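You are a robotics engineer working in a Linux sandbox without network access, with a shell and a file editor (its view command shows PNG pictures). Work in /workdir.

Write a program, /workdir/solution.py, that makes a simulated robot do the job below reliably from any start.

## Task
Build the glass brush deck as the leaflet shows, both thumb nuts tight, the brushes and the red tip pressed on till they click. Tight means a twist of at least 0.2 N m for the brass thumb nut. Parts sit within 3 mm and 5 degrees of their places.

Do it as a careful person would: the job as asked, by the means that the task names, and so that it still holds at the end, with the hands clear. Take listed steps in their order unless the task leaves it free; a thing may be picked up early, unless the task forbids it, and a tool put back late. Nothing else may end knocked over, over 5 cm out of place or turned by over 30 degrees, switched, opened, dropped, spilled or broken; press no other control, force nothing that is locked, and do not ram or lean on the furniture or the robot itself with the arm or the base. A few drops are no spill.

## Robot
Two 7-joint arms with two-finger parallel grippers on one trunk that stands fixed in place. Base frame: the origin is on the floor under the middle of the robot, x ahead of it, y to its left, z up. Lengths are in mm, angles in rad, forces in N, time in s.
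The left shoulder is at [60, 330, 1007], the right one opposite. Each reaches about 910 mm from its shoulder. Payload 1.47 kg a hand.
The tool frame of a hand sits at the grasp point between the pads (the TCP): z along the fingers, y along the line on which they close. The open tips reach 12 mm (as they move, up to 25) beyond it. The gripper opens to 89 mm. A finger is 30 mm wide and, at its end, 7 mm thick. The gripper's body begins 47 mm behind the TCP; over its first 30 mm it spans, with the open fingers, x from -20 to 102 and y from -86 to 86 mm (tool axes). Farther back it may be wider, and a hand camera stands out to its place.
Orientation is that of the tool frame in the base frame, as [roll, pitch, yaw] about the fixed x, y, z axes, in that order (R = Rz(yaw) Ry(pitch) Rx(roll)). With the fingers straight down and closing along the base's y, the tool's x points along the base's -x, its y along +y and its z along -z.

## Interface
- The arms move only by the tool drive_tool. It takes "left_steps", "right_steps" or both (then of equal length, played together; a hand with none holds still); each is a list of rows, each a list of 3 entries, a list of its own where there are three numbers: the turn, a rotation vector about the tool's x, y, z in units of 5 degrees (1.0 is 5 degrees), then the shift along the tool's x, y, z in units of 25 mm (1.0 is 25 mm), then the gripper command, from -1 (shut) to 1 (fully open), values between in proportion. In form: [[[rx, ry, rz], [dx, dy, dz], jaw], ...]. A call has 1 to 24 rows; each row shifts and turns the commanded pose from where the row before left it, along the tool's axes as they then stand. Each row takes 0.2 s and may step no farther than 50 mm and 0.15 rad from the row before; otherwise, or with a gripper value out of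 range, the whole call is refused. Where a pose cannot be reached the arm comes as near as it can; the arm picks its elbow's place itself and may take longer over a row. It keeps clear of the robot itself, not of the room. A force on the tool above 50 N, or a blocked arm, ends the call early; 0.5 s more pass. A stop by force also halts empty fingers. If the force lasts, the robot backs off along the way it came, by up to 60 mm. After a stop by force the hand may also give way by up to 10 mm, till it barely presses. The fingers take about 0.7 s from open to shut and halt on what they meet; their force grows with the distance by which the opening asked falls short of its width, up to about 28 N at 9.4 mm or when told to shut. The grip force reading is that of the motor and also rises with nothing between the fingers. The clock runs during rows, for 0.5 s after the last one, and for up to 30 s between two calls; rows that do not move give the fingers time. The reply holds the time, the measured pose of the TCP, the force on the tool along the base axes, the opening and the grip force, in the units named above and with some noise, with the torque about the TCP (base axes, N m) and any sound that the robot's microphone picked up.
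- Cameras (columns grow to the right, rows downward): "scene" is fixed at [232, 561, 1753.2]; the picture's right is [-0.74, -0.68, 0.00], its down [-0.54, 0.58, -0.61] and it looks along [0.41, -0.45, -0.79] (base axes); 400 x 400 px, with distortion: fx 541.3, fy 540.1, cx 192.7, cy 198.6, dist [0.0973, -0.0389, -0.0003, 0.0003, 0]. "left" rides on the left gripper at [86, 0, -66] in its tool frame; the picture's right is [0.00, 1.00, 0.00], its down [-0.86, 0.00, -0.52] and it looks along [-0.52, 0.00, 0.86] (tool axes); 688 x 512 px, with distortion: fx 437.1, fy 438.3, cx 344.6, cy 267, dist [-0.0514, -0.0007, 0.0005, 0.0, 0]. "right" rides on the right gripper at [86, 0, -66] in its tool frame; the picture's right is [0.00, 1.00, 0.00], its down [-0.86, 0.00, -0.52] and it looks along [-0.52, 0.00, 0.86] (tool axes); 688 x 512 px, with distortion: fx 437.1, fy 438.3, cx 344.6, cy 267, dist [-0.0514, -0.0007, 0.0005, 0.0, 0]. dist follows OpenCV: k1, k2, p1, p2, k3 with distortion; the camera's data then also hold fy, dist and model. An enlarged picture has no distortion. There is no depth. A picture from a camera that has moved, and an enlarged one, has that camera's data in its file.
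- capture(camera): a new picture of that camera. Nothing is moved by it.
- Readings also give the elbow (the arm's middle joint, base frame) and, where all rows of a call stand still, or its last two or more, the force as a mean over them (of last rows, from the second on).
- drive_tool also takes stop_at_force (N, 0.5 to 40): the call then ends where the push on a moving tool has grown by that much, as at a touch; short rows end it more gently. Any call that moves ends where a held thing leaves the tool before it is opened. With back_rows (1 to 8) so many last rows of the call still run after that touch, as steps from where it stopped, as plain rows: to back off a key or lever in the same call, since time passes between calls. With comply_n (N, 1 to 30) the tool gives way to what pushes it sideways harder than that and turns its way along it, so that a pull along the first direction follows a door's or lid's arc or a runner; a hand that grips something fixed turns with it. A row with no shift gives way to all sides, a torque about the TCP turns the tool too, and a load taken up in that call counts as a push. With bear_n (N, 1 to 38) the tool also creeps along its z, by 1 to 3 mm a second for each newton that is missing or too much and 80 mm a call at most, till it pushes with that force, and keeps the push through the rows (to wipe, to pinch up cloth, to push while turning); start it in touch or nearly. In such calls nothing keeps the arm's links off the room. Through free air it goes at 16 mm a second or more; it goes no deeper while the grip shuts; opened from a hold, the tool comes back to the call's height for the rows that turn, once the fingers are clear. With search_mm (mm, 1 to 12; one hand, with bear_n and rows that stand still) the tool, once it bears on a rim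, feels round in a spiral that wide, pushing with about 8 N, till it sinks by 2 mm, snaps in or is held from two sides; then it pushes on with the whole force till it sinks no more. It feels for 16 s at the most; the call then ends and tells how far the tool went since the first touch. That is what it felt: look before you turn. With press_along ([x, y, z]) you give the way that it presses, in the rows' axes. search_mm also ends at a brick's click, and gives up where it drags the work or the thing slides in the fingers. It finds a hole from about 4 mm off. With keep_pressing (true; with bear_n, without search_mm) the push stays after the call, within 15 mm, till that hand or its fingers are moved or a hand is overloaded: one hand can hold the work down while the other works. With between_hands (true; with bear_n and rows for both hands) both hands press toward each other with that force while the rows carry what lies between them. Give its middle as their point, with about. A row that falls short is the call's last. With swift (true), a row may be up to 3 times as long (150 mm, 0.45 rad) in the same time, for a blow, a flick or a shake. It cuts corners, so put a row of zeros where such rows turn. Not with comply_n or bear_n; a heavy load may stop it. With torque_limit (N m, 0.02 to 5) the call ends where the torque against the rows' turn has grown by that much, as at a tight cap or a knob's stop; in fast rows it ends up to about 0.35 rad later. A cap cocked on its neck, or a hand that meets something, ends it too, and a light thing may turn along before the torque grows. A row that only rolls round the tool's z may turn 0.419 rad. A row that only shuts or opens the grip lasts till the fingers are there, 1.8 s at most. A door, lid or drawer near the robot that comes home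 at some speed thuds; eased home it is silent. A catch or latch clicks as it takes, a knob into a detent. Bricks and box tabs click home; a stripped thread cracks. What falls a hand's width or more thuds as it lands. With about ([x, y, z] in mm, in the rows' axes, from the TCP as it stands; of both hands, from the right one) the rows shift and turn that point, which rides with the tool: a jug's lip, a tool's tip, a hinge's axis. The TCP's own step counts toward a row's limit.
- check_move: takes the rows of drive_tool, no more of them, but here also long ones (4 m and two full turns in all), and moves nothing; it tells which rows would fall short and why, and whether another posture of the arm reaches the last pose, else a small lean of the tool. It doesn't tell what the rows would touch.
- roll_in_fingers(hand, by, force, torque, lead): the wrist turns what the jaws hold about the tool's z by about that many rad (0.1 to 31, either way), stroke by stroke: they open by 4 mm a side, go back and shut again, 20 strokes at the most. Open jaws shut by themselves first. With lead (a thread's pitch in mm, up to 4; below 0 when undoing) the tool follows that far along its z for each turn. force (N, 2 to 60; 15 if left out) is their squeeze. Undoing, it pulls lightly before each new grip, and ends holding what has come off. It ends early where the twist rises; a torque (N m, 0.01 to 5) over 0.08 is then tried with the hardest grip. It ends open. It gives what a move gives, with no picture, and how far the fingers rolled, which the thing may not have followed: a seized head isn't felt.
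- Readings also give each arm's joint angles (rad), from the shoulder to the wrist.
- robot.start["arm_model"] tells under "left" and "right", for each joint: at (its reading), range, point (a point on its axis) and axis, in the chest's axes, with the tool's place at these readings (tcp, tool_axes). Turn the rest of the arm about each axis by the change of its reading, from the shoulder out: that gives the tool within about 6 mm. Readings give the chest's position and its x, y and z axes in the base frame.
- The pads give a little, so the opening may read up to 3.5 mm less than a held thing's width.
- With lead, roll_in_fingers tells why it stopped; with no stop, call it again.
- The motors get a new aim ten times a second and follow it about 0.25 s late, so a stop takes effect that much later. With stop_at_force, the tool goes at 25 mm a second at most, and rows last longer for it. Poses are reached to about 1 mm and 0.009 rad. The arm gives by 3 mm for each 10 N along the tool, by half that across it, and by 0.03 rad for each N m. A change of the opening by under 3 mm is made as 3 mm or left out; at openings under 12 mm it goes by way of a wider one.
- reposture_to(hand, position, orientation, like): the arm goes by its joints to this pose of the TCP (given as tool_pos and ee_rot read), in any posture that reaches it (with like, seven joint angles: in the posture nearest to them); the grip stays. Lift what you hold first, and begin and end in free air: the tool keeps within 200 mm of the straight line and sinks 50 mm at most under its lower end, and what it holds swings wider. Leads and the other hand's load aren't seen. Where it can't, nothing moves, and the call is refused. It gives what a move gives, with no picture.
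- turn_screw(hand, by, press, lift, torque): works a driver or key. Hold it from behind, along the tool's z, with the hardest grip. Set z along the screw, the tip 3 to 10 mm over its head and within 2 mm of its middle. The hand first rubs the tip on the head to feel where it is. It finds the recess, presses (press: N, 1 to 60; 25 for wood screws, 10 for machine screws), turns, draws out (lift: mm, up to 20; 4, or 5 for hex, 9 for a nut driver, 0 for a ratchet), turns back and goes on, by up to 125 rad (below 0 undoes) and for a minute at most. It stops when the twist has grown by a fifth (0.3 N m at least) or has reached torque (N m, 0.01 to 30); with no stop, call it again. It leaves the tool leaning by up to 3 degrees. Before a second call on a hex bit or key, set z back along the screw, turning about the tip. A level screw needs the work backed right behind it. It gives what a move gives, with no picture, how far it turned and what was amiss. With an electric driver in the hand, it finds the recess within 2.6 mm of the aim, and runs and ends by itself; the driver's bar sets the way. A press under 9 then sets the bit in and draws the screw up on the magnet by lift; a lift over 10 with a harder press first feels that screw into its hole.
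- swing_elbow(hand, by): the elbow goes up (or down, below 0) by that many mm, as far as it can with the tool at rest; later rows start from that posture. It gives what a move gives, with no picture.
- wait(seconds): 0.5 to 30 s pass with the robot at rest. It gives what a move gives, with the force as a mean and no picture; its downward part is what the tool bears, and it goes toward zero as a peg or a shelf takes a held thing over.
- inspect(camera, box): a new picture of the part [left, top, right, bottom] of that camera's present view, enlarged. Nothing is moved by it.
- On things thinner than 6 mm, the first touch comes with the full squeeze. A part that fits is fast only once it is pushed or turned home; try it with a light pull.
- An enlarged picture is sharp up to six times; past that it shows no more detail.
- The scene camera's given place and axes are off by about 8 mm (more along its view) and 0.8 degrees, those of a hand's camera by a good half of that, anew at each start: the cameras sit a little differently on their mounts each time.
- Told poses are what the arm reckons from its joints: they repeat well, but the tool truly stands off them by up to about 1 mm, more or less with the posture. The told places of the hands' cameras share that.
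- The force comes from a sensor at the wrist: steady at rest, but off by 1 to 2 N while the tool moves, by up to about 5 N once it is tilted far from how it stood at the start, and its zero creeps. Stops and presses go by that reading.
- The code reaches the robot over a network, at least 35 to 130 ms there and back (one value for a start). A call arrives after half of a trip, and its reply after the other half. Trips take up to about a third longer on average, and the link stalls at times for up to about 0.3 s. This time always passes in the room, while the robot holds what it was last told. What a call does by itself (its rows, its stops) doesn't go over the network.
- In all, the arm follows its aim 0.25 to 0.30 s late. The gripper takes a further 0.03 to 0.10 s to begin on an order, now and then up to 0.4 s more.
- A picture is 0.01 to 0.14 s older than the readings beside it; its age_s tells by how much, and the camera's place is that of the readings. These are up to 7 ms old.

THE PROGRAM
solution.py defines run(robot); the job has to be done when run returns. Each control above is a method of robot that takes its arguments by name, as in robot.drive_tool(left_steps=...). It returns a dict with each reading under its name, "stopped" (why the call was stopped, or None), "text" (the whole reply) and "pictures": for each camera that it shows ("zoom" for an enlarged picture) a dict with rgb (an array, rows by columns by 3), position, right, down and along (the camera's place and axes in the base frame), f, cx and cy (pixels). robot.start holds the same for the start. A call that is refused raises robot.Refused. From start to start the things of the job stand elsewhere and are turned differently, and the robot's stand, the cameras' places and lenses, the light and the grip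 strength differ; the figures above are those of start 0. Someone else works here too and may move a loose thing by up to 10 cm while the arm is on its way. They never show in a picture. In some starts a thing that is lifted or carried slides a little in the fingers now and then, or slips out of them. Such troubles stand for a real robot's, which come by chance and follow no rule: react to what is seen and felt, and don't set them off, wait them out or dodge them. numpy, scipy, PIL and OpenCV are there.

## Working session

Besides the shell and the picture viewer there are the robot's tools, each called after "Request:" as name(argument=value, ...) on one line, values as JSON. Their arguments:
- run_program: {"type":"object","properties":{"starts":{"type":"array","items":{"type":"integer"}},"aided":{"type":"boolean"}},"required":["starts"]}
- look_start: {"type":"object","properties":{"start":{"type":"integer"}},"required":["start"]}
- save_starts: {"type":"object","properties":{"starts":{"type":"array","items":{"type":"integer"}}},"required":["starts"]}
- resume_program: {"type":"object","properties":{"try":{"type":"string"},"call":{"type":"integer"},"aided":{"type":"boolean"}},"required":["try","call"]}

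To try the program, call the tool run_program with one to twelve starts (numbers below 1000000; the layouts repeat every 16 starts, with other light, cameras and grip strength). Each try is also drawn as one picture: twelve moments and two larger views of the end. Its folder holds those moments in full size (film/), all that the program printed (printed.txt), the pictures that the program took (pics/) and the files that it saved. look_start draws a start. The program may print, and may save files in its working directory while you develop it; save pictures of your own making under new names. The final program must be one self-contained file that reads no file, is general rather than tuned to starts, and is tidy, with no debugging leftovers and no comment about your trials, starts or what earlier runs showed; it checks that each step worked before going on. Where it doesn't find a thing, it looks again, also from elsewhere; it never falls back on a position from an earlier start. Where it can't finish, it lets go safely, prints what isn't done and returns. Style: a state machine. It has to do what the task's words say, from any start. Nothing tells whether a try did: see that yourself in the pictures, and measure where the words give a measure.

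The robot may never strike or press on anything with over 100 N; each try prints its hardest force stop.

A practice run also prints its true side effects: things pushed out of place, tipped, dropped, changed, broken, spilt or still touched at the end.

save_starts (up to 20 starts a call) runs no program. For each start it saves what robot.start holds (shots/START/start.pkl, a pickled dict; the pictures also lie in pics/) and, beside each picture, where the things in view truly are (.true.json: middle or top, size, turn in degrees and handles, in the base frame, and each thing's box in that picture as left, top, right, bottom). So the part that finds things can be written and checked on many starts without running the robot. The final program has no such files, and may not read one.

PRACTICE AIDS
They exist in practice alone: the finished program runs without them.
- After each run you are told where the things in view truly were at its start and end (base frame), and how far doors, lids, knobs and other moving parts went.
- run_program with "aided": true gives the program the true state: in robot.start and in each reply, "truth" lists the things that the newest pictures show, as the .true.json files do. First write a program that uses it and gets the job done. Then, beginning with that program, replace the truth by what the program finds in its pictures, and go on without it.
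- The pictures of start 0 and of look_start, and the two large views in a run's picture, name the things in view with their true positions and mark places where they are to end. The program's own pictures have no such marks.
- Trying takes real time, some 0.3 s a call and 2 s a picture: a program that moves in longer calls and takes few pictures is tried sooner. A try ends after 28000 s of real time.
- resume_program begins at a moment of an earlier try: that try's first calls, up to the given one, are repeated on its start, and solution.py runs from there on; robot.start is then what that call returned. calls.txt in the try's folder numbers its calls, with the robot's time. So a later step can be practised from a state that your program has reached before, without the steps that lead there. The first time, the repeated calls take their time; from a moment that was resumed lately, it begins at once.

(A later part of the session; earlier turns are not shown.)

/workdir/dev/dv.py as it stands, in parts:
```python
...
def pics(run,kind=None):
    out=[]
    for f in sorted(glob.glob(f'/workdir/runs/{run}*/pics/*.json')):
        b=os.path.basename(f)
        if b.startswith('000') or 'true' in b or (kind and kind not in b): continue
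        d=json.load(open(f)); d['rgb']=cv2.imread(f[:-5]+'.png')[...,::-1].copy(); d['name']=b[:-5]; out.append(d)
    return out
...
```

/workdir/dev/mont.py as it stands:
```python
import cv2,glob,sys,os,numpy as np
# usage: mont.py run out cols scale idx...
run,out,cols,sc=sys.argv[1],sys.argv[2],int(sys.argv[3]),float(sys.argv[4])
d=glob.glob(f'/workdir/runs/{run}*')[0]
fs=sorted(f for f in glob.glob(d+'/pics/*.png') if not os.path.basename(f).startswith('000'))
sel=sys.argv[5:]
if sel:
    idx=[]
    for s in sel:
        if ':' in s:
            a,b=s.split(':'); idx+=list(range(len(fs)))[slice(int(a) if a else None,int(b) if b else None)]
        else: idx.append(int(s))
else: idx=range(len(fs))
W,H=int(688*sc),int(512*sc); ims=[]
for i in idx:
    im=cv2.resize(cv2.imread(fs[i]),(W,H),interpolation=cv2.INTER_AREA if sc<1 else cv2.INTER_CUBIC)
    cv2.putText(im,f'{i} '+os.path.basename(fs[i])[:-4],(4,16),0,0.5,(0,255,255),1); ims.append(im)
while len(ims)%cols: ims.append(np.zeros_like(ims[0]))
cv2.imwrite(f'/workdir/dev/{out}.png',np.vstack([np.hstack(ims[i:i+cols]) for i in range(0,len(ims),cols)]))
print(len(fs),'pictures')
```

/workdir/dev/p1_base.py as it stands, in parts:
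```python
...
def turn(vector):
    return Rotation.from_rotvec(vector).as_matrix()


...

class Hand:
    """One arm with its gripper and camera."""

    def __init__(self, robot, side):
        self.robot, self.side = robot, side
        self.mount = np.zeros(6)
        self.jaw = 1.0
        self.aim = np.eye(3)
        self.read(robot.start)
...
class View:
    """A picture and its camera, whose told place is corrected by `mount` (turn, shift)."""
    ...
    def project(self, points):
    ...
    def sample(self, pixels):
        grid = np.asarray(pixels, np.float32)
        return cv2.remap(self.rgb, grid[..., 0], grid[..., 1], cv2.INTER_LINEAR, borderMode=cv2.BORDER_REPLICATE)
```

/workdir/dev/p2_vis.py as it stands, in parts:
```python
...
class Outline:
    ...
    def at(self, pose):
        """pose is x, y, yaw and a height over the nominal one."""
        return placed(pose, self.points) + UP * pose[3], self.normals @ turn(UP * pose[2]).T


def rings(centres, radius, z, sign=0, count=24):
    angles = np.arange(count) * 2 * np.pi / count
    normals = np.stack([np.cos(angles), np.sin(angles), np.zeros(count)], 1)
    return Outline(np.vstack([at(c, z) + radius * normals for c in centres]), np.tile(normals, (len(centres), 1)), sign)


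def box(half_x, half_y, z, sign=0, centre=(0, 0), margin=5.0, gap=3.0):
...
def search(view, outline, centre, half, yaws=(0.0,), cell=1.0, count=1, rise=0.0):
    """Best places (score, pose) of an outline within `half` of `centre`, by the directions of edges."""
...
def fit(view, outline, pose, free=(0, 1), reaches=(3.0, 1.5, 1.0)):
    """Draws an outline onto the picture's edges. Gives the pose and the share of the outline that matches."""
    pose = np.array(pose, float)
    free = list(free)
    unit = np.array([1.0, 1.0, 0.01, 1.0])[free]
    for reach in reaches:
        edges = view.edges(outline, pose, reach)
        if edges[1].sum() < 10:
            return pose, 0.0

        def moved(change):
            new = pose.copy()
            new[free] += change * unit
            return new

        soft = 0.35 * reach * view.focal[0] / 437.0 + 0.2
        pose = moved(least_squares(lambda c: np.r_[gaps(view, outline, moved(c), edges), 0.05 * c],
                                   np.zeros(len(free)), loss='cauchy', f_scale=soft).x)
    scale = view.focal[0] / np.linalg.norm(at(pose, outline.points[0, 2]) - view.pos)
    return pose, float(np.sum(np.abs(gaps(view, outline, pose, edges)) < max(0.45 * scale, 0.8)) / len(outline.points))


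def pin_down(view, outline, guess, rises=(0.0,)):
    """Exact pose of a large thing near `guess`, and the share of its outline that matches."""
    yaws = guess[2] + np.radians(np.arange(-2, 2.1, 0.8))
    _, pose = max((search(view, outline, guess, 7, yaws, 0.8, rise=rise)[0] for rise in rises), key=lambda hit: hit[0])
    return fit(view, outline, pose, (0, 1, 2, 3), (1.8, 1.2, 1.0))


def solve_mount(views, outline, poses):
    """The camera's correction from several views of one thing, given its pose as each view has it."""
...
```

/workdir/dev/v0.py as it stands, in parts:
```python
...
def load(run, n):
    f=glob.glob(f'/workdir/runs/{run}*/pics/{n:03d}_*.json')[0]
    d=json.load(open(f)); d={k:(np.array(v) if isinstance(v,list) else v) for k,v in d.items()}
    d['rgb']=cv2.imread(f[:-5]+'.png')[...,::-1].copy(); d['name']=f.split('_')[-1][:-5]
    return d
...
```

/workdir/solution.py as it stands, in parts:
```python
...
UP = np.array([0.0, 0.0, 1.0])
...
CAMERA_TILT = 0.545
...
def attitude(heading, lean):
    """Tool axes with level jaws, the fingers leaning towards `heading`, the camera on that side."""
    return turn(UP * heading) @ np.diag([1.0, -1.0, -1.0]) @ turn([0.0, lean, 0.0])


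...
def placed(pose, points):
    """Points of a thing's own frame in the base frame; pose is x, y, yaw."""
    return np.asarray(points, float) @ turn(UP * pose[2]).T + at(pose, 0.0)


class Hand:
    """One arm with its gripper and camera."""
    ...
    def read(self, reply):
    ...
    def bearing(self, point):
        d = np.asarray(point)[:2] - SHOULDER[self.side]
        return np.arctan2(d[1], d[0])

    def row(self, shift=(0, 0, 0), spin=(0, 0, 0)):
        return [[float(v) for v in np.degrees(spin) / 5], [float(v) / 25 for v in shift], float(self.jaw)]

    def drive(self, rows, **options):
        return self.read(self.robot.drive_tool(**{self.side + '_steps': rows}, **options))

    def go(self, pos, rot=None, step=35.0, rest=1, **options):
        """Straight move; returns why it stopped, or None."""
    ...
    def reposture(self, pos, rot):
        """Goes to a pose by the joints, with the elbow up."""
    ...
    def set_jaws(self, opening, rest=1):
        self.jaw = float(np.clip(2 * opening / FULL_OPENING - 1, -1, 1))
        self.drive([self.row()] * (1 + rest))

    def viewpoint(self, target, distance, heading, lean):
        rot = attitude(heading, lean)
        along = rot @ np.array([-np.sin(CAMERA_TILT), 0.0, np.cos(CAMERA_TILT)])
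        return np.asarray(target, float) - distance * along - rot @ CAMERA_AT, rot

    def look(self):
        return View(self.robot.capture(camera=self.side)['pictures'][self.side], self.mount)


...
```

```bash
cd /workdir/dev; cat > t4.py <<'EOF'
from dv import *
import pickle
M=pickle.load(open('M.pkl','rb'))
def prof(v,c,z,rmax):
    r=np.arange(0,rmax,0.1); a=np.arange(72)*np.pi/36
    P=np.stack([c[0]+r[None]*np.cos(a)[:,None],c[1]+r[None]*np.sin(a)[:,None],np.full((72,len(r)),z)],-1)
    I=v.sample(v.project(P)); g=np.linalg.norm(np.gradient(np.median(I,0),axis=0),axis=1); s=np.gradient(np.median(I,0).sum(1))
    g=cv2.GaussianBlur(g[None],(0,0),1.5)[0]
    return [(round(float(r[i]),1),int(g[i]*10*np.sign(s[i]))) for i in range(1,len(r)-1) if g[i]>g[i-1] and g[i]>=g[i+1] and g[i]>1]
O0=[(0,0)]
WHEEL=rings(O0,29,755,1,48)+rings(O0,25.7,756,-1,48)
STEM=rings(O0,9,848,-1,32); NUT=rings(O0,13,763,0,32)+rings(O0,3.6,763,1,16); TIP=rings(O0,14,760,0,32)
for s in (0,1,5):
    P=pics(f'009_start{s}')
    for side in ('left','right'): M[s,side][5]-=1.6
    v=View(P[7],M[s,'left'])
    hits=search(v,WHEEL,(650,290),150,count=7); print([(round(a,2),p[:2].tolist()) for a,p in hits])
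    p=min(hits[:5],key=lambda h:np.linalg.norm(h[1][:2]-v.pos[:2]))[1]; p,q=fit(v,WHEEL,p); print('wheel',p,q,v.pos,prof(v,p,756,32),prof(v,p,768,13))
    v=View(P[14],M[s,'right'])
    hits=search(v,STEM,(650,-310),150,count=6); print([(round(a,2),p[:2].tolist()) for a,p in hits])
    p=min(hits[:3],key=lambda h:np.linalg.norm(h[1][:2]-v.pos[:2]))[1]; p,q=fit(v,STEM,p); print('stem',p,q,v.pos,prof(v,p,848,13),prof(v,p,830,28))
    v=View(P[15],M[s,'right'])
    hits=search(v,NUT,(600,-310),130,count=4); print([(round(a,2),p[:2].tolist()) for a,p in hits])
    p,q=fit(v,NUT,hits[0][1]); print('nut',p,q,prof(v,p,763,16))
    hits=search(v,TIP,(600,-310),130,count=4); print([(round(a,2),p[:2].tolist()) for a,p in hits])
    p=min(hits,key=lambda h:np.linalg.norm(h[1][:2]-v.pos[:2]))[1]; p,q=fit(v,TIP,p); print('tip',p,q,prof(v,p,760,17))
EOF
python3 t4.py
```

```text
[(0.93, [579.0, 244.0]), (0.92, [665.0, 370.0]), (0.92, [651.0, 195.0]), (0.9, [586.0, 332.0]), (0.86, [658.0, 283.0]), (0.23, [734.0, 345.0]), (0.23, [674.0, 244.0])]
wheel [658.27 282.05   0.     0.  ] 0.8854166666666666 [645.   292.47 951.5 ] [(4.2, 174), (5.6, 33), (11.2, -24), (25.4, -133), (27.7, -48), (28.6, 150), (31.1, 10)] [(4.3, 171), (5.4, 39), (10.5, -39), (11.3, 12)]
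[(0.95, [653.0, -297.0]), (0.89, [653.0, -384.0]), (0.86, [731.0, -341.0]), (0.82, [652.0, -208.0]), (0.56, [738.0, -246.0]), (0.55, [585.0, -359.0])]
stem [ 652.53 -296.72    0.      0.  ] 1.0 [ 652.51 -309.92  988.81] [(8.9, -259), (10.9, 12)] [(9.0, -61), (9.6, -209), (10.7, -28), (11.7, -47), (12.9, 10), (15.1, 10), (24.3, 63)]
[(0.96, [573.0, -367.0]), (0.92, [573.0, -227.0]), (0.49, [572.0, -297.0]), (0.45, [638.0, -370.0])]
nut [ 573.22 -367.1     0.      0.  ] 0.9583333333333334 [(2.5, -23), (3.9, 265), (13.1, -117)]
[(0.98, [573.0, -297.0]), (0.92, [572.0, -226.0]), (0.9, [573.0, -369.0]), (0.52, [643.0, -371.0])]
tip [ 572.78 -297.09    0.      0.  ] 1.0 [(5.5, -12), (6.5, -16), (7.3, -13), (7.9, -12), (9.9, -10), (12.0, -10), (14.1, 159)]
[(0.94, [673.0, 201.0]), (0.92, [598.0, 246.0]), (0.92, [676.0, 376.0]), (0.9, [600.0, 334.0]), (0.82, [675.0, 288.0]), (0.25, [694.0, 324.0]), (0.23, [692.0, 251.0])]
wheel [674.67 288.14   0.     0.  ] 0.7395833333333334 [645.27 287.24 948.07] [(4.0, 195), (11.3, -48), (25.3, -179), (28.6, 123)] [(3.1, 48), (4.2, 192), (5.2, 51), (10.7, -54)]
[(0.96, [655.0, -304.0]), (0.86, [730.0, -354.0]), (0.86, [648.0, -391.0]), (0.86, [663.0, -216.0]), (0.62, [625.0, -391.0]), (0.58, [674.0, -391.0])]
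stem [ 655.27 -303.55    0.      0.  ] 1.0 [ 649.42 -307.22  989.65] [(7.6, -28), (8.8, -294), (10.5, 11)] [(0.2, -10), (8.4, -32), (9.8, -252), (23.9, 35), (25.0, 57)]
[(0.96, [570.0, -366.0]), (0.92, [581.0, -227.0]), (0.51, [575.0, -296.0]), (0.45, [647.0, -229.0])]
nut [ 569.63 -366.47    0.      0.  ] 0.9375 [(2.2, -18), (3.8, 283), (13.1, -176)]
[(0.97, [576.0, -297.0]), (0.94, [570.0, -368.0]), (0.92, [582.0, -226.0]), (0.53, [652.0, -228.0])]
tip [ 575.54 -296.98    0.      0.  ] 1.0 [(3.1, -11), (14.1, 140)]
[(0.94, [596.0, 248.0]), (0.94, [674.0, 207.0]), (0.92, [666.0, 382.0]), (0.91, [592.0, 335.0]), (0.84, [670.0, 295.0]), (0.23, [687.0, 332.0]), (0.23, [738.0, 367.0])]
wheel [670.19 294.66   0.     0.  ] 0.8229166666666666 [649.44 286.62 948.75] [(4.3, 190), (11.4, -24), (25.4, -153), (28.5, 152), (31.2, 12)] [(4.2, 191), (5.5, 28), (10.8, -36)]
[(0.95, [648.0, -317.0]), (0.88, [654.0, -405.0]), (0.88, [730.0, -357.0]), (0.82, [643.0, -230.0]), (0.65, [742.0, -256.0]), (0.62, [584.0, -360.0])]
stem [ 648.33 -317.17    0.      0.  ] 1.0 [ 653.48 -311.09  995.81] [(7.6, -37), (8.8, -302), (10.6, 12), (11.1, 10), (11.9, 16)] [(9.8, -246), (10.9, -51), (12.1, 18), (13.1, 16), (13.6, 11), (14.7, 10), (24.7, 82)]
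[(0.95, [573.0, -391.0]), (0.92, [564.0, -252.0]), (0.48, [665.0, -343.0]), (0.48, [568.0, -321.0])]
nut [ 572.98 -391.33    0.      0.  ] 0.875 [(3.8, 258), (13.1, -125)]
[(0.97, [569.0, -322.0]), (0.93, [564.0, -251.0]), (0.91, [573.0, -393.0]), (0.54, [642.0, -389.0])]
tip [ 568.49 -322.12    0.      0.  ] 0.8125 [(5.3, -11), (6.3, -14), (6.9, -15), (8.9, -11), (12.2, -12), (14.2, 180)]
```

```bash
cd /workdir/dev; python3 - <<'EOF'
s=open('p2_vis.py').read()
s=s.replace("np.linalg.norm(at(pose, outline.points[0, 2]) - view.pos)","np.linalg.norm(outline.at(pose)[0].mean(0) - view.pos)")
s=s.replace('''    _, pose = max((search(view, outline, guess, 7, yaws, 0.8, rise=rise)[0] for rise in rises), key=lambda hit: hit[0])''',
'''    hits = [search(view, outline, guess, 7, yaws, 0.8, rise=guess[3] + rise)[0] for rise in rises]
    _, pose = max(hits, key=lambda hit: hit[0])''')
open('p2_vis.py','w').write(s)
EOF
cat > p3_model.py <<'EOF'

MIDDLE = [(0.0, 0.0)]
SPINDLES = [(0.0, 0.0), (42.0, -42.0), (42.0, 42.0), (-42.0, -42.0), (-42.0, 42.0)]
STUDS = [(0.0, -78.0), (0.0, 78.0)]
BOARD_Z, FLOOR_Z, RIM_Z, DECK_Z, STUD_Z, SPINDLE_Z = 748.0, 754.0, 778.0, 781.0, 797.0, 808.0
CASE = box(81.8, 93.8, RIM_Z - 0.4) + box(78.2, 90.2, RIM_Z - 0.4, 1) + rings(STUDS, 9.0, RIM_Z, 0, 20)
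PLATE = box(74, 92, 3.0) + rings(SPINDLES, 4.5, 3.0, 1, 16) + rings(STUDS, 3.5, 3.0, 1, 12)
WHEEL = rings(MIDDLE, 28.6, 7.0, 1, 48) + rings(MIDDLE, 25.4, 8.0, -1, 48) + rings(MIDDLE, 4.3, 19.0, 1, 20)
NUT = rings(MIDDLE, 13.1, 15.0, 0, 32) + rings(MIDDLE, 3.8, 15.0, 1, 16)
TIP = rings(MIDDLE, 14.1, 12.0, 0, 32)
SHORT = rings(MIDDLE, 8.9, 99.5, -1, 32)
TALL = rings(MIDDLE, 8.9, 129.5, -1, 32)
ALL_YAWS = np.radians(np.arange(-90, 90, 2.0))
LEAN = CAMERA_TILT
CORNER = np.array([-15.0, 0.0, 25.0])

EOF
cat > x_common.py <<'EOF'

np.set_printoptions(suppress=True,precision=2,linewidth=170)
def st(H,tag):
    r=H.reply; extra={k:v for k,v in r.items() if k not in ('text','pictures','t') and not k.startswith(('left_','right_','chest')) and 'joints allow' not in k and v is not None}
    print(f"{r['t']:.0f} {tag}",H.pos,'F',H.force.round(1),'M',H.moment,'w',H.width,r[H.side+'_gripper_force'],extra or '')
def park(H):
    H.reposture([520,330 if H.side=='left' else -330,1020],attitude(0,LEAN))
def calibrate(H):
    c=np.array([700,-10,RIM_Z]); b=H.bearing(c); side=np.array([-np.sin(b),np.cos(b),0]); fw=np.array([np.cos(b),np.sin(b),0])
    V=[];poses=[];p=None
    for d,off,h in ((340,70*side,0),(340,-70*side,0),(220,-15*fw,0),(280,0,0.8),(280,0,-0.8)):
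        pos,r=H.viewpoint(c+off,d,b+h,LEAN); H.reposture(pos,r); H.drive([H.row()]); v=H.look()
        sc,p=search(v,CASE,c,120,ALL_YAWS,2.0)[0]
        p,q=pin_down(v,CASE,p,(-12,-8,-4,0,4,8,12)); V.append(v); poses.append(p); c=at(p,RIM_Z)
    H.mount,p,sh=solve_mount(V,CASE,poses); print('mount',H.side,[round(float(x),5) for x in H.mount],p,sh); return p
def pinch_pose(axis,zlow,heading,lean,inset):
    R=attitude(heading,lean)
    return at(axis,zlow)-inset*np.array([np.cos(heading),np.sin(heading),0])-R@CORNER,R
def settle(H,local,target,tol=0.4):
    for k in range(5):
        err=np.asarray(target)-(H.pos+H.rot@local)
        if np.linalg.norm(err[:2])<tol and abs(err[2])<1: break
        H.go(H.pos+err*(1 if k<1 else 0.7))
    print('  settle',k,err)
def pick(H,O,guess,foot,pinch,opening,inset=7,heading=None,top=20):
    h=H.bearing(guess) if heading is None else heading
    H.jaw=2*opening/89-1
    H.go(*H.viewpoint(at(guess,foot+top),170,h,LEAN)); v=H.look()
    sc,p=search(v,O,guess,25,rise=foot)[0]; p,q=fit(v,O,p); print('found',round(sc,2),p,q)
    pos,R=pinch_pose(p,foot+pinch,h,LEAN,inset)
    H.go(pos+UP*(top-pinch+6),R); settle(H,np.zeros(3),pos+UP*(top-pinch+6))
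    H.go(pos,stop_at_force=6); st(H,'down')
    H.set_jaws(0,2); st(H,'shut')
    v=H.look(); p2,q=fit(v,O,p); print('gripped',p2,q, 'tool y',(H.rot.T@(at(p2,foot)-H.pos)))
    return H.rot.T@(at(p2,foot)-H.pos), H.aim
def inhand(H,v,O,local):
    g=H.pos+H.rot@local; p,q=fit(v,O,[g[0],g[1],0,g[2]],(0,1)); p3,q3=fit(v,O,p,(0,1,3)); print('inhand',p[[0,1,3]]-g,round(q,2),p3[[0,1,3]]-g,round(q3,2))
EOF
cat > build.sh <<'EOF'
#!/bin/bash
cd /workdir/dev; cat p[0-9]_*.py "$@" > ../solution.py; python3 -m py_compile ../solution.py
EOF
chmod +x build.sh; cat > x1.py <<'EOF'
def run(robot):
    L, R = Hand(robot,'left'), Hand(robot,'right')
    park(L); park(R)
    case=calibrate(L); park(L)
    L.go(*L.viewpoint([680,290,757],330,0,LEAN)); v=L.look()
    ws=[p for s,p in search(v,WHEEL,(650,290),150,count=5,rise=BOARD_Z)]
    ws.sort(key=lambda p:v.sample(v.project(np.array([[[p[0]+18,p[1],756]]])))[0,0,2])
    for w,sp in zip(ws,SPINDLES):
        local,Rg=pick(L,WHEEL,w,BOARD_Z,10,40)
        L.go(L.pos+UP*75); st(L,'lifted')
        t=placed(case,[at(sp,SPINDLE_Z+12)])[0]; Rp=attitude(L.bearing(t),LEAN)
        L.go(t-Rp@local-30*Rp[:,0]*[1,1,0],Rp); v=L.look(); inhand(L,v,WHEEL,local)
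        case,q=pin_down(v,CASE,case*[1,1,1,0]); print('case',case,q)
        t=placed(case,[at(sp,SPINDLE_Z+4)])[0]; settle(L,local,t); st(L,'over')
        L.go(L.pos-UP*20,stop_at_force=5); st(L,'in')
        L.go(L.pos-UP*42,stop_at_force=5); st(L,'seat'); print('foot',L.pos+L.rot@local-at(t,0))
        L.set_jaws(36); st(L,'open')
        L.go(L.pos+UP*70); st(L,'up')
    L.go(*L.viewpoint(at(case,778),240,L.bearing(case),LEAN)); L.look(); park(L)
EOF
./build.sh x_common.py x1.py
```

```text
(no output)
```

Request:
run_program(starts=[0])

```text
start 0: the program ran to its end; ended at 154 s after 105 calls; force stops 0; side effects: none; picture: runs/010_start0/film.png
truly, at the start (base frame, mm): brush deck case middle [731.0, -24.0, 774.0], turned -105.0 degrees; orange drive wheel middle [659.0, 280.0, 758.0], turned -94.0 degrees; white drive wheel middle [666.0, 369.0, 758.0], turned -94.0 degrees; white drive wheel middle [653.0, 191.0, 758.0], turned -94.0 degrees; white drive wheel middle [586.0, 330.0, 758.0], turned -94.0 degrees; white drive wheel middle [579.0, 242.0, 758.0], turned -94.0 degrees; deck plate middle [779.0, 271.0, 767.0], turned -94.0 degrees; tall black glass brush middle [732.0, -250.0, 814.0], turned -90.0 degrees; short blue glass brush middle [652.0, -208.0, 799.0], turned -90.0 degrees; short blue glass brush middle [653.0, -296.0, 799.0], turned -90.0 degrees; short blue glass brush middle [653.0, -384.0, 799.0], turned -90.0 degrees; short blue glass brush middle [733.0, -340.0, 799.0], turned -90.0 degrees; red brush tip middle [573.0, -296.0, 760.0], turned -90.0 degrees; brass thumb nut middle [572.0, -226.0, 756.0], turned -90.0 degrees; brass thumb nut middle [573.0, -366.0, 756.0], turned -90.0 degrees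; brush board middle [708.0, -295.0, 753.0], turned -90.0 degrees
truly, at the end (base frame, mm): brush deck case middle [731.0, -24.0, 774.0], turned -105.0 degrees; orange drive wheel middle [731.0, -25.0, 768.0], turned -118.0 degrees; white drive wheel middle [783.0, 5.0, 768.0], turned -123.0 degrees; white drive wheel middle [680.0, -55.0, 768.0], turned -113.0 degrees; white drive wheel middle [702.0, 27.0, 768.0], turned -120.0 degrees; white drive wheel middle [762.0, -76.0, 768.0], turned -114.0 degrees; deck plate middle [779.0, 271.0, 767.0], turned -94.0 degrees; tall black glass brush middle [732.0, -250.0, 814.0], turned -90.0 degrees; short blue glass brush middle [652.0, -208.0, 799.0], turned -90.0 degrees; short blue glass brush middle [653.0, -296.0, 799.0], turned -90.0 degrees; short blue glass brush middle [653.0, -384.0, 799.0], turned -90.0 degrees; short blue glass brush middle [733.0, -340.0, 799.0], turned -90.0 degrees; red brush tip middle [573.0, -296.0, 760.0], turned -90.0 degrees; brass thumb nut middle [572.0, -226.0, 756.0], turned -90.0 degrees; brass thumb nut middle [573.0, -366.0, 756.0], turned -90.0 degrees; brush board middle [708.0, -295.0, 753.0], turned -90.0 degrees
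09 -0.05] w 39.7 0.0 
108 shut [644.9 194.9 787.1] F [0.5 0.5 0.7] M [-0.05  0.1  -0.05] w 21.8 27.9 
gripped [651.54 193.25   0.   748.  ] 0.7327586206896551 tool y [-14.61  -0.01  36.91]
110 lifted [643.9 195.4 862.4] F [0.7 0.2 0.5] M [-0.04  0.13 -0.04] w 21.8 27.9 
inhand [ 0.   -0.18  0.  ] 0.72 [ 0.02 -0.19  0.14] 0.72
case [730.1  -23.25  -0.26  -0.04] 0.6239316239316239
  settle 4 [-0.15  0.73 -0.02]
118 over [673.1 -48.8 851.2] F [0.4 0.1 0.6] M [ 0.    0.09 -0.03] w 21.8 27.7 
120 in [672.9 -49.1 830.7] F [ 0.4 -0.1  0.4] M [0.03 0.04 0.01] w 21.8 27.7 
122 seat [673.6 -49.4 796.9] F [0.7 0.1 1. ] M [ 0.    0.06 -0.03] w 21.8 27.7 {'stopped': "stopped in row 3 (left hand): the force on the tool changed by as much as was asked; the commanded pose now lies on the row's line, as far along as the tool got", 'stopped in row 3 (left hand)': "the force on the tool changed by as much as was asked; the commanded pose now lies on the row's line, as far along as the tool got"}
foot [  0.66  -0.01 757.83]
124 open [673.6 -49.4 796.8] F [0.4 0.  0.8] M [-0.01  0.08 -0.03] w 35.5 0.0 
125 up [673.  -48.7 867.1] F [0.5 0.1 0.5] M [-0.02  0.07 -0.03] w 35.5 0.1 
found 0.93 [584.7  331.47   0.   748.  ] 0.9827586206896551
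  settle 0 [-0.24 -0.04  0.25]
131 down [577.7 331.5 787.9] F [0.4 0.7 1. ] M [-0.11  0.09 -0.06] w 39.7 0.0 
133 shut [577.6 331.5 787.8] F [0.4 0.6 1.2] M [-0.1   0.12 -0.07] w 22.1 27.9 
gripped [584.96 331.65   0.   748.  ] 0.7241379310344828 tool y [-14.72  -0.49  37.7 ]
134 lifted [577.  331.9 862.2] F [0.4 0.8 0.7] M [-0.12  0.1  -0.06] w 22.1 28.0 
inhand [-0.32 -0.14  0.  ] 0.71 [-0.32 -0.16 -0.58] 0.72
case [730.47 -22.84  -0.26  -0.11] 0.6303418803418803
  settle 4 [ 0.39 -0.44  0.8 ]
143 over [694.1  30.9 852.1] F [0.7 0.3 0.2] M [-0.05  0.1  -0.06] w 22.1 28.1 
144 in [693.8  31.4 831.7] F [0.9 0.5 0.2] M [-0.05  0.12 -0.06] w 22.1 27.9 
147 seat [694.5  31.2 797.9] F [0.6 0.3 1.2] M [-0.06  0.06 -0.04] w 22.1 27.9 {'stopped': "stopped in row 2 (left hand): the force on the tool changed by as much as was asked; the commanded pose now lies on the row's line, as far along as the tool got", 'stopped in row 2 (left hand)': "the force on the tool changed by as much as was asked; the commanded pose now lies on the row's line, as far along as the tool got"}
foot [  0.88  -0.19 758.12]
148 open [693.7  31.8 798.1] F [0.7 0.3 0.8] M [-0.04  0.11 -0.05] w 35.5 0.1 
150 up [694.   31.4 868.2] F [0.7 0.2 0.6] M [-0.03  0.1  -0.03] w 35.5 0.0
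```

```bash
cd /workdir; grep -E "mount|gripped|foot|inhand" runs/010*/printed.txt | head -8; python3 dev/mont.py 010 a 3 0.6 6 7 8 17 20 21; tail -3 runs/010*/calls.txt
```

```text
mount left [-0.00316, 0.00816, -0.00407, -0.90142, 4.01322, 7.85112] [730.69 -22.88  -0.26   0.  ] [0.98 0.96 0.97 0.99 0.99]
gripped [658.43 282.35   0.   748.  ] 0.7413793103448276 tool y [-14.51  -0.89  38.57]
inhand [-0.61 -0.72  0.  ] 0.69 [-0.61 -0.72 -0.03] 0.71
foot [  0.73   0.37 757.99]
gripped [578.03 242.96   0.   748.  ] 0.7155172413793104 tool y [-14.45  -0.32  37.21]
inhand [-0.02 -0.46  0.  ] 0.76 [-0.04 -0.46 -0.32] 0.76
foot [  0.55   0.34 758.3 ]
gripped [664.98 370.63   0.   748.  ] 0.7413793103448276 tool y [-13.98  -0.68  38.06]
22 pictures
103 150.8 s drive_tool
104 150.9 s capture
105 153.8 s reposture_to
```

View /workdir/dev/a.png

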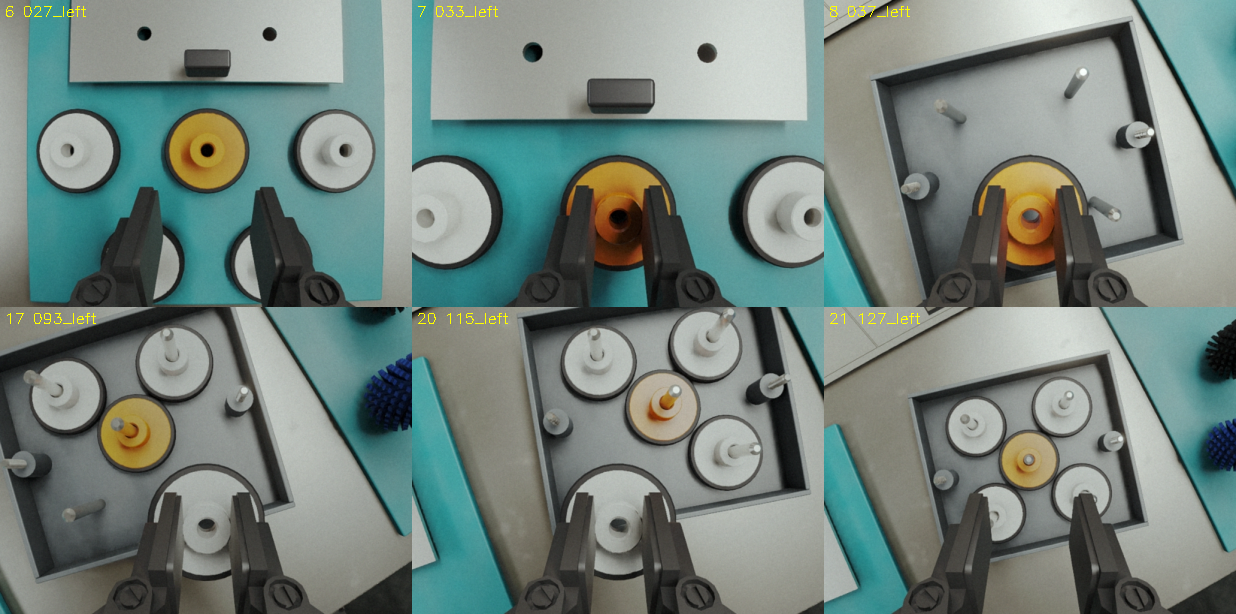

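```bash
cd /workdir/dev; python3 - <<'EOF'
s=open('p2_vis.py').read()
s=s.replace('''        """pose is x, y, yaw and a height over the nominal one."""
        return placed(pose, self.points) + UP * pose[3], self.normals @ turn(UP * pose[2]).T
''','''        """pose is x, y, yaw, the height of the thing's own zero and, if it leans, its turn about x and y."""
        axes = axes_of(pose)
        return self.points @ axes.T + at(pose, pose[3]), self.normals @ axes.T
''')
s=s.replace("unit = np.array([1.0, 1.0, 0.01, 1.0])[free]","unit = np.array([1.0, 1.0, 0.01, 1.0, 0.02, 0.02])[free]")
open('p2_vis.py','w').write(s)
s=open('p1_base.py').read()
s=s.replace('''class Hand:''','''def axes_of(pose):
    lean = turn([pose[4], pose[5], 0.0]) if len(pose) > 4 else np.eye(3)
    return lean @ turn(UP * pose[2])


class Hand:''')
open('p1_base.py','w').write(s)
EOF
sed -i 's/BOARD_Z, FLOOR_Z, RIM_Z, DECK_Z, STUD_Z, SPINDLE_Z = 748.0, 754.0/BOARD_Z, FLOOR_Z, RIM_Z, DECK_Z, STUD_Z, SPINDLE_Z = 748.0, 758.0/' p3_model.py
sed -i "s/and 'joints allow' not in k and v is not None}/and 'joints allow' not in k and not k.startswith('stopped in') and v is not None}; extra={k:str(v)[:150] for k,v in extra.items()}/" x_common.py
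cat > x2.py <<'EOF'
def run(robot):
    np.set_printoptions(precision=3)
    L, R = Hand(robot,'left'), Hand(robot,'right')
    L.mount=np.array([-0.00316, 0.00816, -0.00407, -0.90142, 4.01322, 7.85112])
    L.jaw=2*46/89-1
    L.go(*L.viewpoint([770,280,759],230,0,LEAN)); v=L.look()
    sc,p=search(v,PLATE,(780,280),60,ALL_YAWS,2.0,rise=756)[0]; p,q=pin_down(v,PLATE,p); print(p,q); p[3]=756
    tab=placed(p,[[-66,0,759]])[0]
    for mode in (0,1):
        if mode==0: pos,Rg=pinch_pose(tab,761,p[2],LEAN,8); L.jaw=2*46/89-1
        else: Rg=attitude(p[2]-np.pi/2,0); pos=at(tab,761+25); L.jaw=2*30/89-1
        L.go(pos+UP*30,Rg); settle(L,np.zeros(3),pos+UP*30)
        L.go(pos,stop_at_force=6,rest=3); st(L,'down')
        L.set_jaws(0,3); st(L,'shut'); v=L.look(); print(fit(v,PLATE,np.r_[p,0,0],(0,1,2,3,4,5)))
        L.go(L.pos+UP*4,rest=3); st(L,'lift4');  v=L.look(); g,q=fit(v,PLATE,np.r_[p+[0,0,0,4],0,0],(0,1,2,3,4,5),(5,3,1.5,1)); print(g,q)
        L.go(L.pos+UP*16,rest=3); st(L,'lift20');  v=L.look(); g,q=fit(v,PLATE,g+[0,0,0,16,0,0],(0,1,2,3,4,5),(5,3,1.5,1)); print(g,q)
        L.read(robot.wait(seconds=8)); st(L,'wait'); v=L.look(); g,q=fit(v,PLATE,g,(0,1,2,3,4,5),(5,3,1.5,1)); print(g,q)
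        L.go(L.pos-UP*21,stop_at_force=6); st(L,'back')
        L.set_jaws(46); L.go(L.pos+UP*30)
EOF
./build.sh x_common.py x2.py
```

```text
(no output)
```

Request:
resume_program(try="010_start0", call=105)

```text
start 0: the program ran to its end; ended at 211 s after 33 calls; force stops 0; side effects: none; picture: runs/011_start0/film.png
truly, at the start (base frame, mm): brush deck case middle [731.0, -24.0, 774.0], turned -105.0 degrees; orange drive wheel middle [659.0, 280.0, 758.0], turned -94.0 degrees; white drive wheel middle [666.0, 369.0, 758.0], turned -94.0 degrees; white drive wheel middle [653.0, 191.0, 758.0], turned -94.0 degrees; white drive wheel middle [586.0, 330.0, 758.0], turned -94.0 degrees; white drive wheel middle [579.0, 242.0, 758.0], turned -94.0 degrees; deck plate middle [779.0, 271.0, 767.0], turned -94.0 degrees; tall black glass brush middle [732.0, -250.0, 814.0], turned -90.0 degrees; short blue glass brush middle [652.0, -208.0, 799.0], turned -90.0 degrees; short blue glass brush middle [653.0, -296.0, 799.0], turned -90.0 degrees; short blue glass brush middle [653.0, -384.0, 799.0], turned -90.0 degrees; short blue glass brush middle [733.0, -340.0, 799.0], turned -90.0 degrees; red brush tip middle [573.0, -296.0, 760.0], turned -90.0 degrees; brass thumb nut middle [572.0, -226.0, 756.0], turned -90.0 degrees; brass thumb nut middle [573.0, -366.0, 756.0], turned -90.0 degrees; brush board middle [708.0, -295.0, 753.0], turned -90.0 degrees
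truly, at the end (base frame, mm): brush deck case middle [731.0, -24.0, 774.0], turned -105.0 degrees; orange drive wheel middle [731.0, -25.0, 768.0], turned -118.0 degrees; white drive wheel middle [783.0, 5.0, 768.0], turned -123.0 degrees; white drive wheel middle [680.0, -55.0, 768.0], turned -113.0 degrees; white drive wheel middle [702.0, 27.0, 768.0], turned -120.0 degrees; white drive wheel middle [762.0, -76.0, 768.0], turned -114.0 degrees; deck plate middle [777.0, 271.0, 767.0], turned -94.0 degrees; tall black glass brush middle [732.0, -250.0, 814.0], turned -90.0 degrees; short blue glass brush middle [652.0, -208.0, 799.0], turned -90.0 degrees; short blue glass brush middle [653.0, -296.0, 799.0], turned -90.0 degrees; short blue glass brush middle [653.0, -384.0, 799.0], turned -90.0 degrees; short blue glass brush middle [733.0, -340.0, 799.0], turned -90.0 degrees; red brush tip middle [573.0, -296.0, 760.0], turned -90.0 degrees; brass thumb nut middle [572.0, -226.0, 756.0], turned -90.0 degrees; brass thumb nut middle [573.0, -366.0, 756.0], turned -90.0 degrees; drive wheel board middle [709.0, 276.0, 748.0], turned -94.0 degrees
[777.95  272.736  -0.073 755.96 ] 0.8397435897435898
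  settle 4 [-0.388 -0.189  0.354]
168 down [704.1 278.  789.7] F [0.1 0.6 1. ] M [-0.09  0.07 -0.05] w 45.4 0.0 
170 shut [704.1 277.9 789.8] F [0.  0.5 1.2] M [-0.07  0.22 -0.01] w 28.2 28.1 
(array([777.708, 272.917,  -0.075, 755.467,  -0.005,   0.   ]), 0.5032051282051282)
172 lift4 [704.  277.6 793.1] F [ 0.1  0.5 -1.4] M [-0.06  0.21 -0.04] w 28.2 28.2 
[777.631 272.918  -0.074 758.812  -0.005   0.004] 0.5032051282051282
173 lift20 [704.  277.5 809.6] F [ 0.2  0.4 -1.3] M [-0.06  0.25 -0.03] w 28.2 27.6 
[777.835 272.914  -0.074 775.092  -0.005   0.005] 0.5032051282051282
182 wait [703.9 277.4 809.7] F [ 0.4  0.4 -1.3] M [-0.06  0.27 -0.04] w 28.2 27.8 
[777.714 272.873  -0.074 775.652  -0.005  -0.001] 0.5032051282051282
184 back [704.2 277.5 789.9] F [0.6 0.4 0.6] M [ 0.04  0.18 -0.09] w 28.2 27.7 
  settle 0 [-0.276  0.221  0.   ]
192 down [712.6 277.7 785.9] F [-0.2 -0.4  0.6] M [ 0.09 -0.04  0.  ] w 29.4 0.0 
194 shut [712.7 277.8 786.1] F [-0.4 -0.4  1.2] M [-0.15 -0.04 -0.12] w 12.2 28.7 
(array([776.813, 274.4  ,  -0.076, 755.31 ,  -0.   ,  -0.003]), 0.266025641025641)
196 lift4 [712.  277.5 789.4] F [-0.4 -0.1 -1.7] M [0.05 0.11 0.01] w 12.2 28.0 
[776.063 274.362  -0.075 758.586   0.001   0.005] 0.266025641025641
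198 lift20 [711.7 277.5 805.8] F [-0.4 -0.2 -1.4] M [0.04 0.07 0.  ] w 12.2 27.6 
[775.586 273.991  -0.075 774.494   0.001   0.006] 0.2564102564102564
206 wait [711.7 277.6 805.8] F [-0.4 -0.2 -1.6] M [0.05 0.07 0.01] w 12.2 27.3 
[775.509 273.823  -0.075 774.325   0.003   0.003] 0.266025641025641
208 back [711.9 278.  786.1] F [-0.2 -0.5  0.4] M [ 0.    0.12 -0.01] w 12.2 28.3
```

```bash
cd /workdir/dev; cat >> p3_model.py <<'EOF'
DECK = box(81.8, 93.8, RIM_Z - 0.4) + box(74, 92, DECK_Z) + rings(SPINDLES, 4.5, DECK_Z, 1, 12)

EOF
cat > x3.py <<'EOF'
def run(robot):
    np.set_printoptions(precision=3)
    L, R = Hand(robot,'left'), Hand(robot,'right')
    L.mount=np.array([-0.00316, 0.00816, -0.00407, -0.90142, 4.01322, 7.85112])
    case=np.array([730.69,-22.88,-0.26,0])
    L.jaw=2*46/89-1
    L.go(*L.viewpoint([770,280,759],230,0,LEAN)); v=L.look()
    sc,p=search(v,PLATE,(780,280),60,ALL_YAWS,2.0,rise=756)[0]; p,q=pin_down(v,PLATE,p); print(p,q); p[3]=756
    tab=placed(p,[[-66,0,759]])[0]
    pos,Rg=pinch_pose(tab,761,p[2],LEAN,8)
    L.go(pos+UP*30,Rg); settle(L,np.zeros(3),pos+UP*30)
    L.go(pos,stop_at_force=6,rest=3); st(L,'down')
    L.set_jaws(0,3); st(L,'shut'); v=L.look(); g,q=fit(v,PLATE,p,(0,1,2)); print(g,q)
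    local=L.rot.T@(at(g,756)-L.pos); rel=L.rot.T@axes_of(g)
    L.go(L.pos+UP*70)
    Rp=axes_of(case)@rel.T
    L.go(at(case,826)-Rp@local,Rp); st(L,'above'); v=L.look()
    def now():
        A=L.rot@rel; yaw=np.arctan2(A[1,0],A[0,0]); tl=Rotation.from_matrix(A@turn(-UP*yaw)).as_rotvec(); c=L.pos+L.rot@local
        return np.array([c[0],c[1],yaw,c[2],tl[0],tl[1]])
    print(now(),fit(v,PLATE,now(),(0,1,2,3,4,5)))
    settle(L,local,at(case,812)); v=L.look(); print(now(),fit(v,PLATE,now(),(0,1,2,3,4,5)))
    L.go(L.pos-UP*20,stop_at_force=6); st(L,'in'); print(now())
    L.go(L.pos-UP*20,stop_at_force=6); st(L,'seat'); print(now())
    L.set_jaws(44); L.go(L.pos+UP*50)
    L.go(*L.viewpoint(at(case,778),240,L.bearing(case),LEAN)); v=L.look(); print(pin_down(v,DECK,case),pin_down(v,PLATE,np.r_[case[:3],778])); park(L)
    global CASE
    CASE=DECK
    R.jaw=1
    case=calibrate(R); park(R)
    local,Rg=pick(R,NUT,np.array([572,-226.]),BOARD_Z,2.5,44,top=15)
    R.go(R.pos+UP*120); st(R,'lifted')
    t=placed(case,[at(STUDS[0],SPINDLE_Z+15)])[0]; Rp=attitude(R.bearing(t),LEAN)
    R.go(t-Rp@local-30*Rp[:,0]*[1,1,0]+UP*45,Rp); v=R.look(); inhand(R,v,NUT,local)
    case,q=pin_down(v,DECK,case*[1,1,1,0]); print('case',case,q)
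    t=placed(case,[at(STUDS[0],STUD_Z+4)])[0]; settle(R,local,t); st(R,'over'); R.look()
    R.go(R.pos-UP*20,stop_at_force=4); st(R,'in'); print('foot',R.pos+R.rot@local-at(t,0)); R.look()
    R.set_jaws(40); st(R,'open'); v=R.look(); inhand(R,v,NUT,local)
    R.go(R.pos+UP*40); R.look()
EOF
./build.sh x_common.py x3.py
```

```text
(no output)
```

Request:
resume_program(try="010_start0", call=105)

```text
start 0: the program ran to its end; ended at 237 s after 61 calls; force stops 0; side effects: none; picture: runs/012_start0/film.png
truly, at the start (base frame, mm): brush deck case middle [731.0, -24.0, 774.0], turned -105.0 degrees; orange drive wheel middle [659.0, 280.0, 758.0], turned -94.0 degrees; white drive wheel middle [666.0, 369.0, 758.0], turned -94.0 degrees; white drive wheel middle [653.0, 191.0, 758.0], turned -94.0 degrees; white drive wheel middle [586.0, 330.0, 758.0], turned -94.0 degrees; white drive wheel middle [579.0, 242.0, 758.0], turned -94.0 degrees; deck plate middle [779.0, 271.0, 767.0], turned -94.0 degrees; tall black glass brush middle [732.0, -250.0, 814.0], turned -90.0 degrees; short blue glass brush middle [652.0, -208.0, 799.0], turned -90.0 degrees; short blue glass brush middle [653.0, -296.0, 799.0], turned -90.0 degrees; short blue glass brush middle [653.0, -384.0, 799.0], turned -90.0 degrees; short blue glass brush middle [733.0, -340.0, 799.0], turned -90.0 degrees; red brush tip middle [573.0, -296.0, 760.0], turned -90.0 degrees; brass thumb nut middle [572.0, -226.0, 756.0], turned -90.0 degrees; brass thumb nut middle [573.0, -366.0, 756.0], turned -90.0 degrees; brush board middle [708.0, -295.0, 753.0], turned -90.0 degrees
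truly, at the end (base frame, mm): brush deck case middle [731.0, -24.0, 774.0], turned -105.0 degrees; orange drive wheel middle [731.0, -25.0, 768.0], turned -118.0 degrees; white drive wheel middle [783.0, 5.0, 768.0], turned -123.0 degrees; white drive wheel middle [680.0, -55.0, 768.0], turned -113.0 degrees; white drive wheel middle [702.0, 27.0, 768.0], turned -120.0 degrees; white drive wheel middle [762.0, -76.0, 768.0], turned -115.0 degrees; deck plate middle [732.0, -25.0, 789.0], turned -105.0 degrees; tall black glass brush middle [732.0, -250.0, 814.0], turned -90.0 degrees; short blue glass brush middle [652.0, -208.0, 799.0], turned -90.0 degrees; short blue glass brush middle [653.0, -296.0, 799.0], turned -90.0 degrees; red brush tip middle [573.0, -296.0, 760.0], turned -90.0 degrees; brass thumb nut middle [711.0, -100.0, 795.0], turned -83.0 degrees; brass thumb nut middle [573.0, -366.0, 756.0], turned -90.0 degrees; brush board middle [708.0, -295.0, 753.0], turned -90.0 degrees; brush deck leaflet middle [997.0, 59.0, 873.0], turned -90.0 degrees; drive wheel board middle [709.0, 276.0, 748.0], turned -94.0 degrees
[778.019 272.725  -0.073 756.012] 0.842948717948718
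  settle 0 [0.082 0.113 0.554]
162 down [703.8 277.8 790.6] F [0.1 0.7 0.8] M [-0.12  0.02 -0.06] w 45.4 0.1 
164 shut [703.8 277.7 790.7] F [-0.   0.5  1.1] M [ 0.02  0.03 -0.1 ] w 28.2 28.1 
[777.797 273.041  -0.075 756.   ] 0.391025641025641
169 above [658.4  -4.7 862.3] F [ 0.1  0.4 -1.6] M [-0.03  0.2  -0.04] w 28.2 28.2 
[730.415 -22.908  -0.259 827.896  -0.003  -0.003] (array([730.33 , -23.33 ,  -0.257, 827.203,  -0.01 ,   0.004]), 0.4807692307692308)
  settle 4 [ 0.342 -0.474  0.001]
[730.348 -22.406  -0.26  811.899  -0.004   0.001] (array([729.649, -23.665,  -0.259, 811.305,   0.   ,   0.005]), 0.4935897435897436)
176 in [659.1  -4.7 826.7] F [ 0.4  0.1 -1.5] M [ 0.03  0.24 -0.02] w 28.2 27.8 
[730.948 -23.006  -0.26  791.999  -0.004   0.001]
178 seat [659.5  -5.4 813. ] F [-0.1  0.1 -0.1] M [ 0.03  0.12 -0.06] w 28.2 28.4 {'stopped': "stopped in row 2 (left hand): the force on the tool changed by as much as was asked; the commanded pose now lies on the row's line, as far along as th"}
[731.646 -23.514  -0.259 778.82   -0.001  -0.007]
(array([730.915, -23.444,  -0.255,  -0.489]), 0.444672131147541) (array([731.456, -23.716,  -0.255, 778.728]), 0.592948717948718)
mount right [0.00348, 0.00468, 0.00356, -0.681, -1.86604, 3.53222] [731.8   -25.728  -0.26    0.   ] [0.756 0.908 0.557 0.672 0.639]
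found 0.95 [ 571.849 -227.007    0.     748.   ] 1.0
  settle 4 [ 1.058  0.073 -0.146]
224 down [ 565.1 -228.7  779.9] F [-0.4 -0.6  0.3] M [ 0.08 -0.05  0.05] w 44.2 0.1 
225 shut [ 565.1 -228.6  780.2] F [-0.4 -0.5  0.3] M [ 0.09 -0.07  0.04] w 26.2 27.6 
gripped [ 571.997 -227.608    0.     748.   ] 0.9583333333333334 tool y [-10.837   0.359  31.11 ]
227 lifted [ 564.6 -228.2  900.5] F [-0.9 -0.4 -0.2] M [ 0.07 -0.12  0.  ] w 26.2 27.9 
inhand [-0.042  0.367  0.   ] 0.85 [-0.42   0.157 -1.234] 0.85
case [731.333 -25.407  -0.261  -0.667] 0.5122950819672131
  settle 2 [-0.236  0.189 -0.066]
232 over [ 704.9 -102.8  833.3] F [-0.9 -0.2 -0.5] M [ 0.03 -0.12 -0.01] w 26.2 28.1 
234 in [ 704.7 -101.9  819.9] F [-0.9 -0.2  0.5] M [ 0.04 -0.1   0.03] w 26.2 28.4 {'stopped': "stopped in row 2 (right hand): the force on the tool changed by as much as was asked; the commanded pose now lies on the row's line, as far along as t"}
foot [  0.034   0.718 787.666]
236 open [ 704.7 -101.9  819.9] F [-0.7 -0.2  0.4] M [ 0.02 -0.05  0.01] w 40.3 0.1 
inhand [ 0.001 -0.048  0.   ] 0.92 [-0.281 -0.207 -1.04 ] 0.92
```

```bash
cd /workdir; python3 dev/mont.py 012 a 3 0.6 2 4 7 12 15 16; tail -2 runs/012*/calls.txt; cd dev; cat > x4.py <<'EOF'
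def run(robot):
    np.set_printoptions(precision=3)
    L, R = Hand(robot,'left'), Hand(robot,'right')
    R.mount=np.array([0.00348, 0.00468, 0.00356, -0.681, -1.86604, 3.53222])
    case=np.array([731.333,-25.407,-0.261,0])
    R.jaw=2*40/89-1
    t=placed(case,[at(STUDS[0],787.7)])[0]
    b=R.bearing(t); Rv=attitude(b-1.3,0)
    R.reposture(t+UP*70,Rv); st(R,'vert'); print(R.joints)
    v=R.look(); print(t,fit(v,NUT,[t[0],t[1],0,787.7],(0,1)),fit(v,NUT,[t[0],t[1],0,787.7],(0,1,3)))
    R.go(t+UP*48); settle(R,np.zeros(3),t+UP*48)
    R.go(t+UP*(25+4),stop_at_force=5); st(R,'down'); R.look()
    for k in range(3):
        r=R.read(robot.roll_in_fingers(hand='right',by=20,force=15,torque=0.3,lead=1.0)); st(R,'roll'); print(r['text'].split('chest axes')[1][60:], R.joints)
        v=R.look(); print(fit(v,NUT,[t[0],t[1],0,R.pos[2]-29],(0,1,3)),pin_down(v,DECK,case))
EOF
./build.sh x_common.py x4.py
```

```text
17 pictures
165 237.0 s drive_tool
166 237.2 s capture
```

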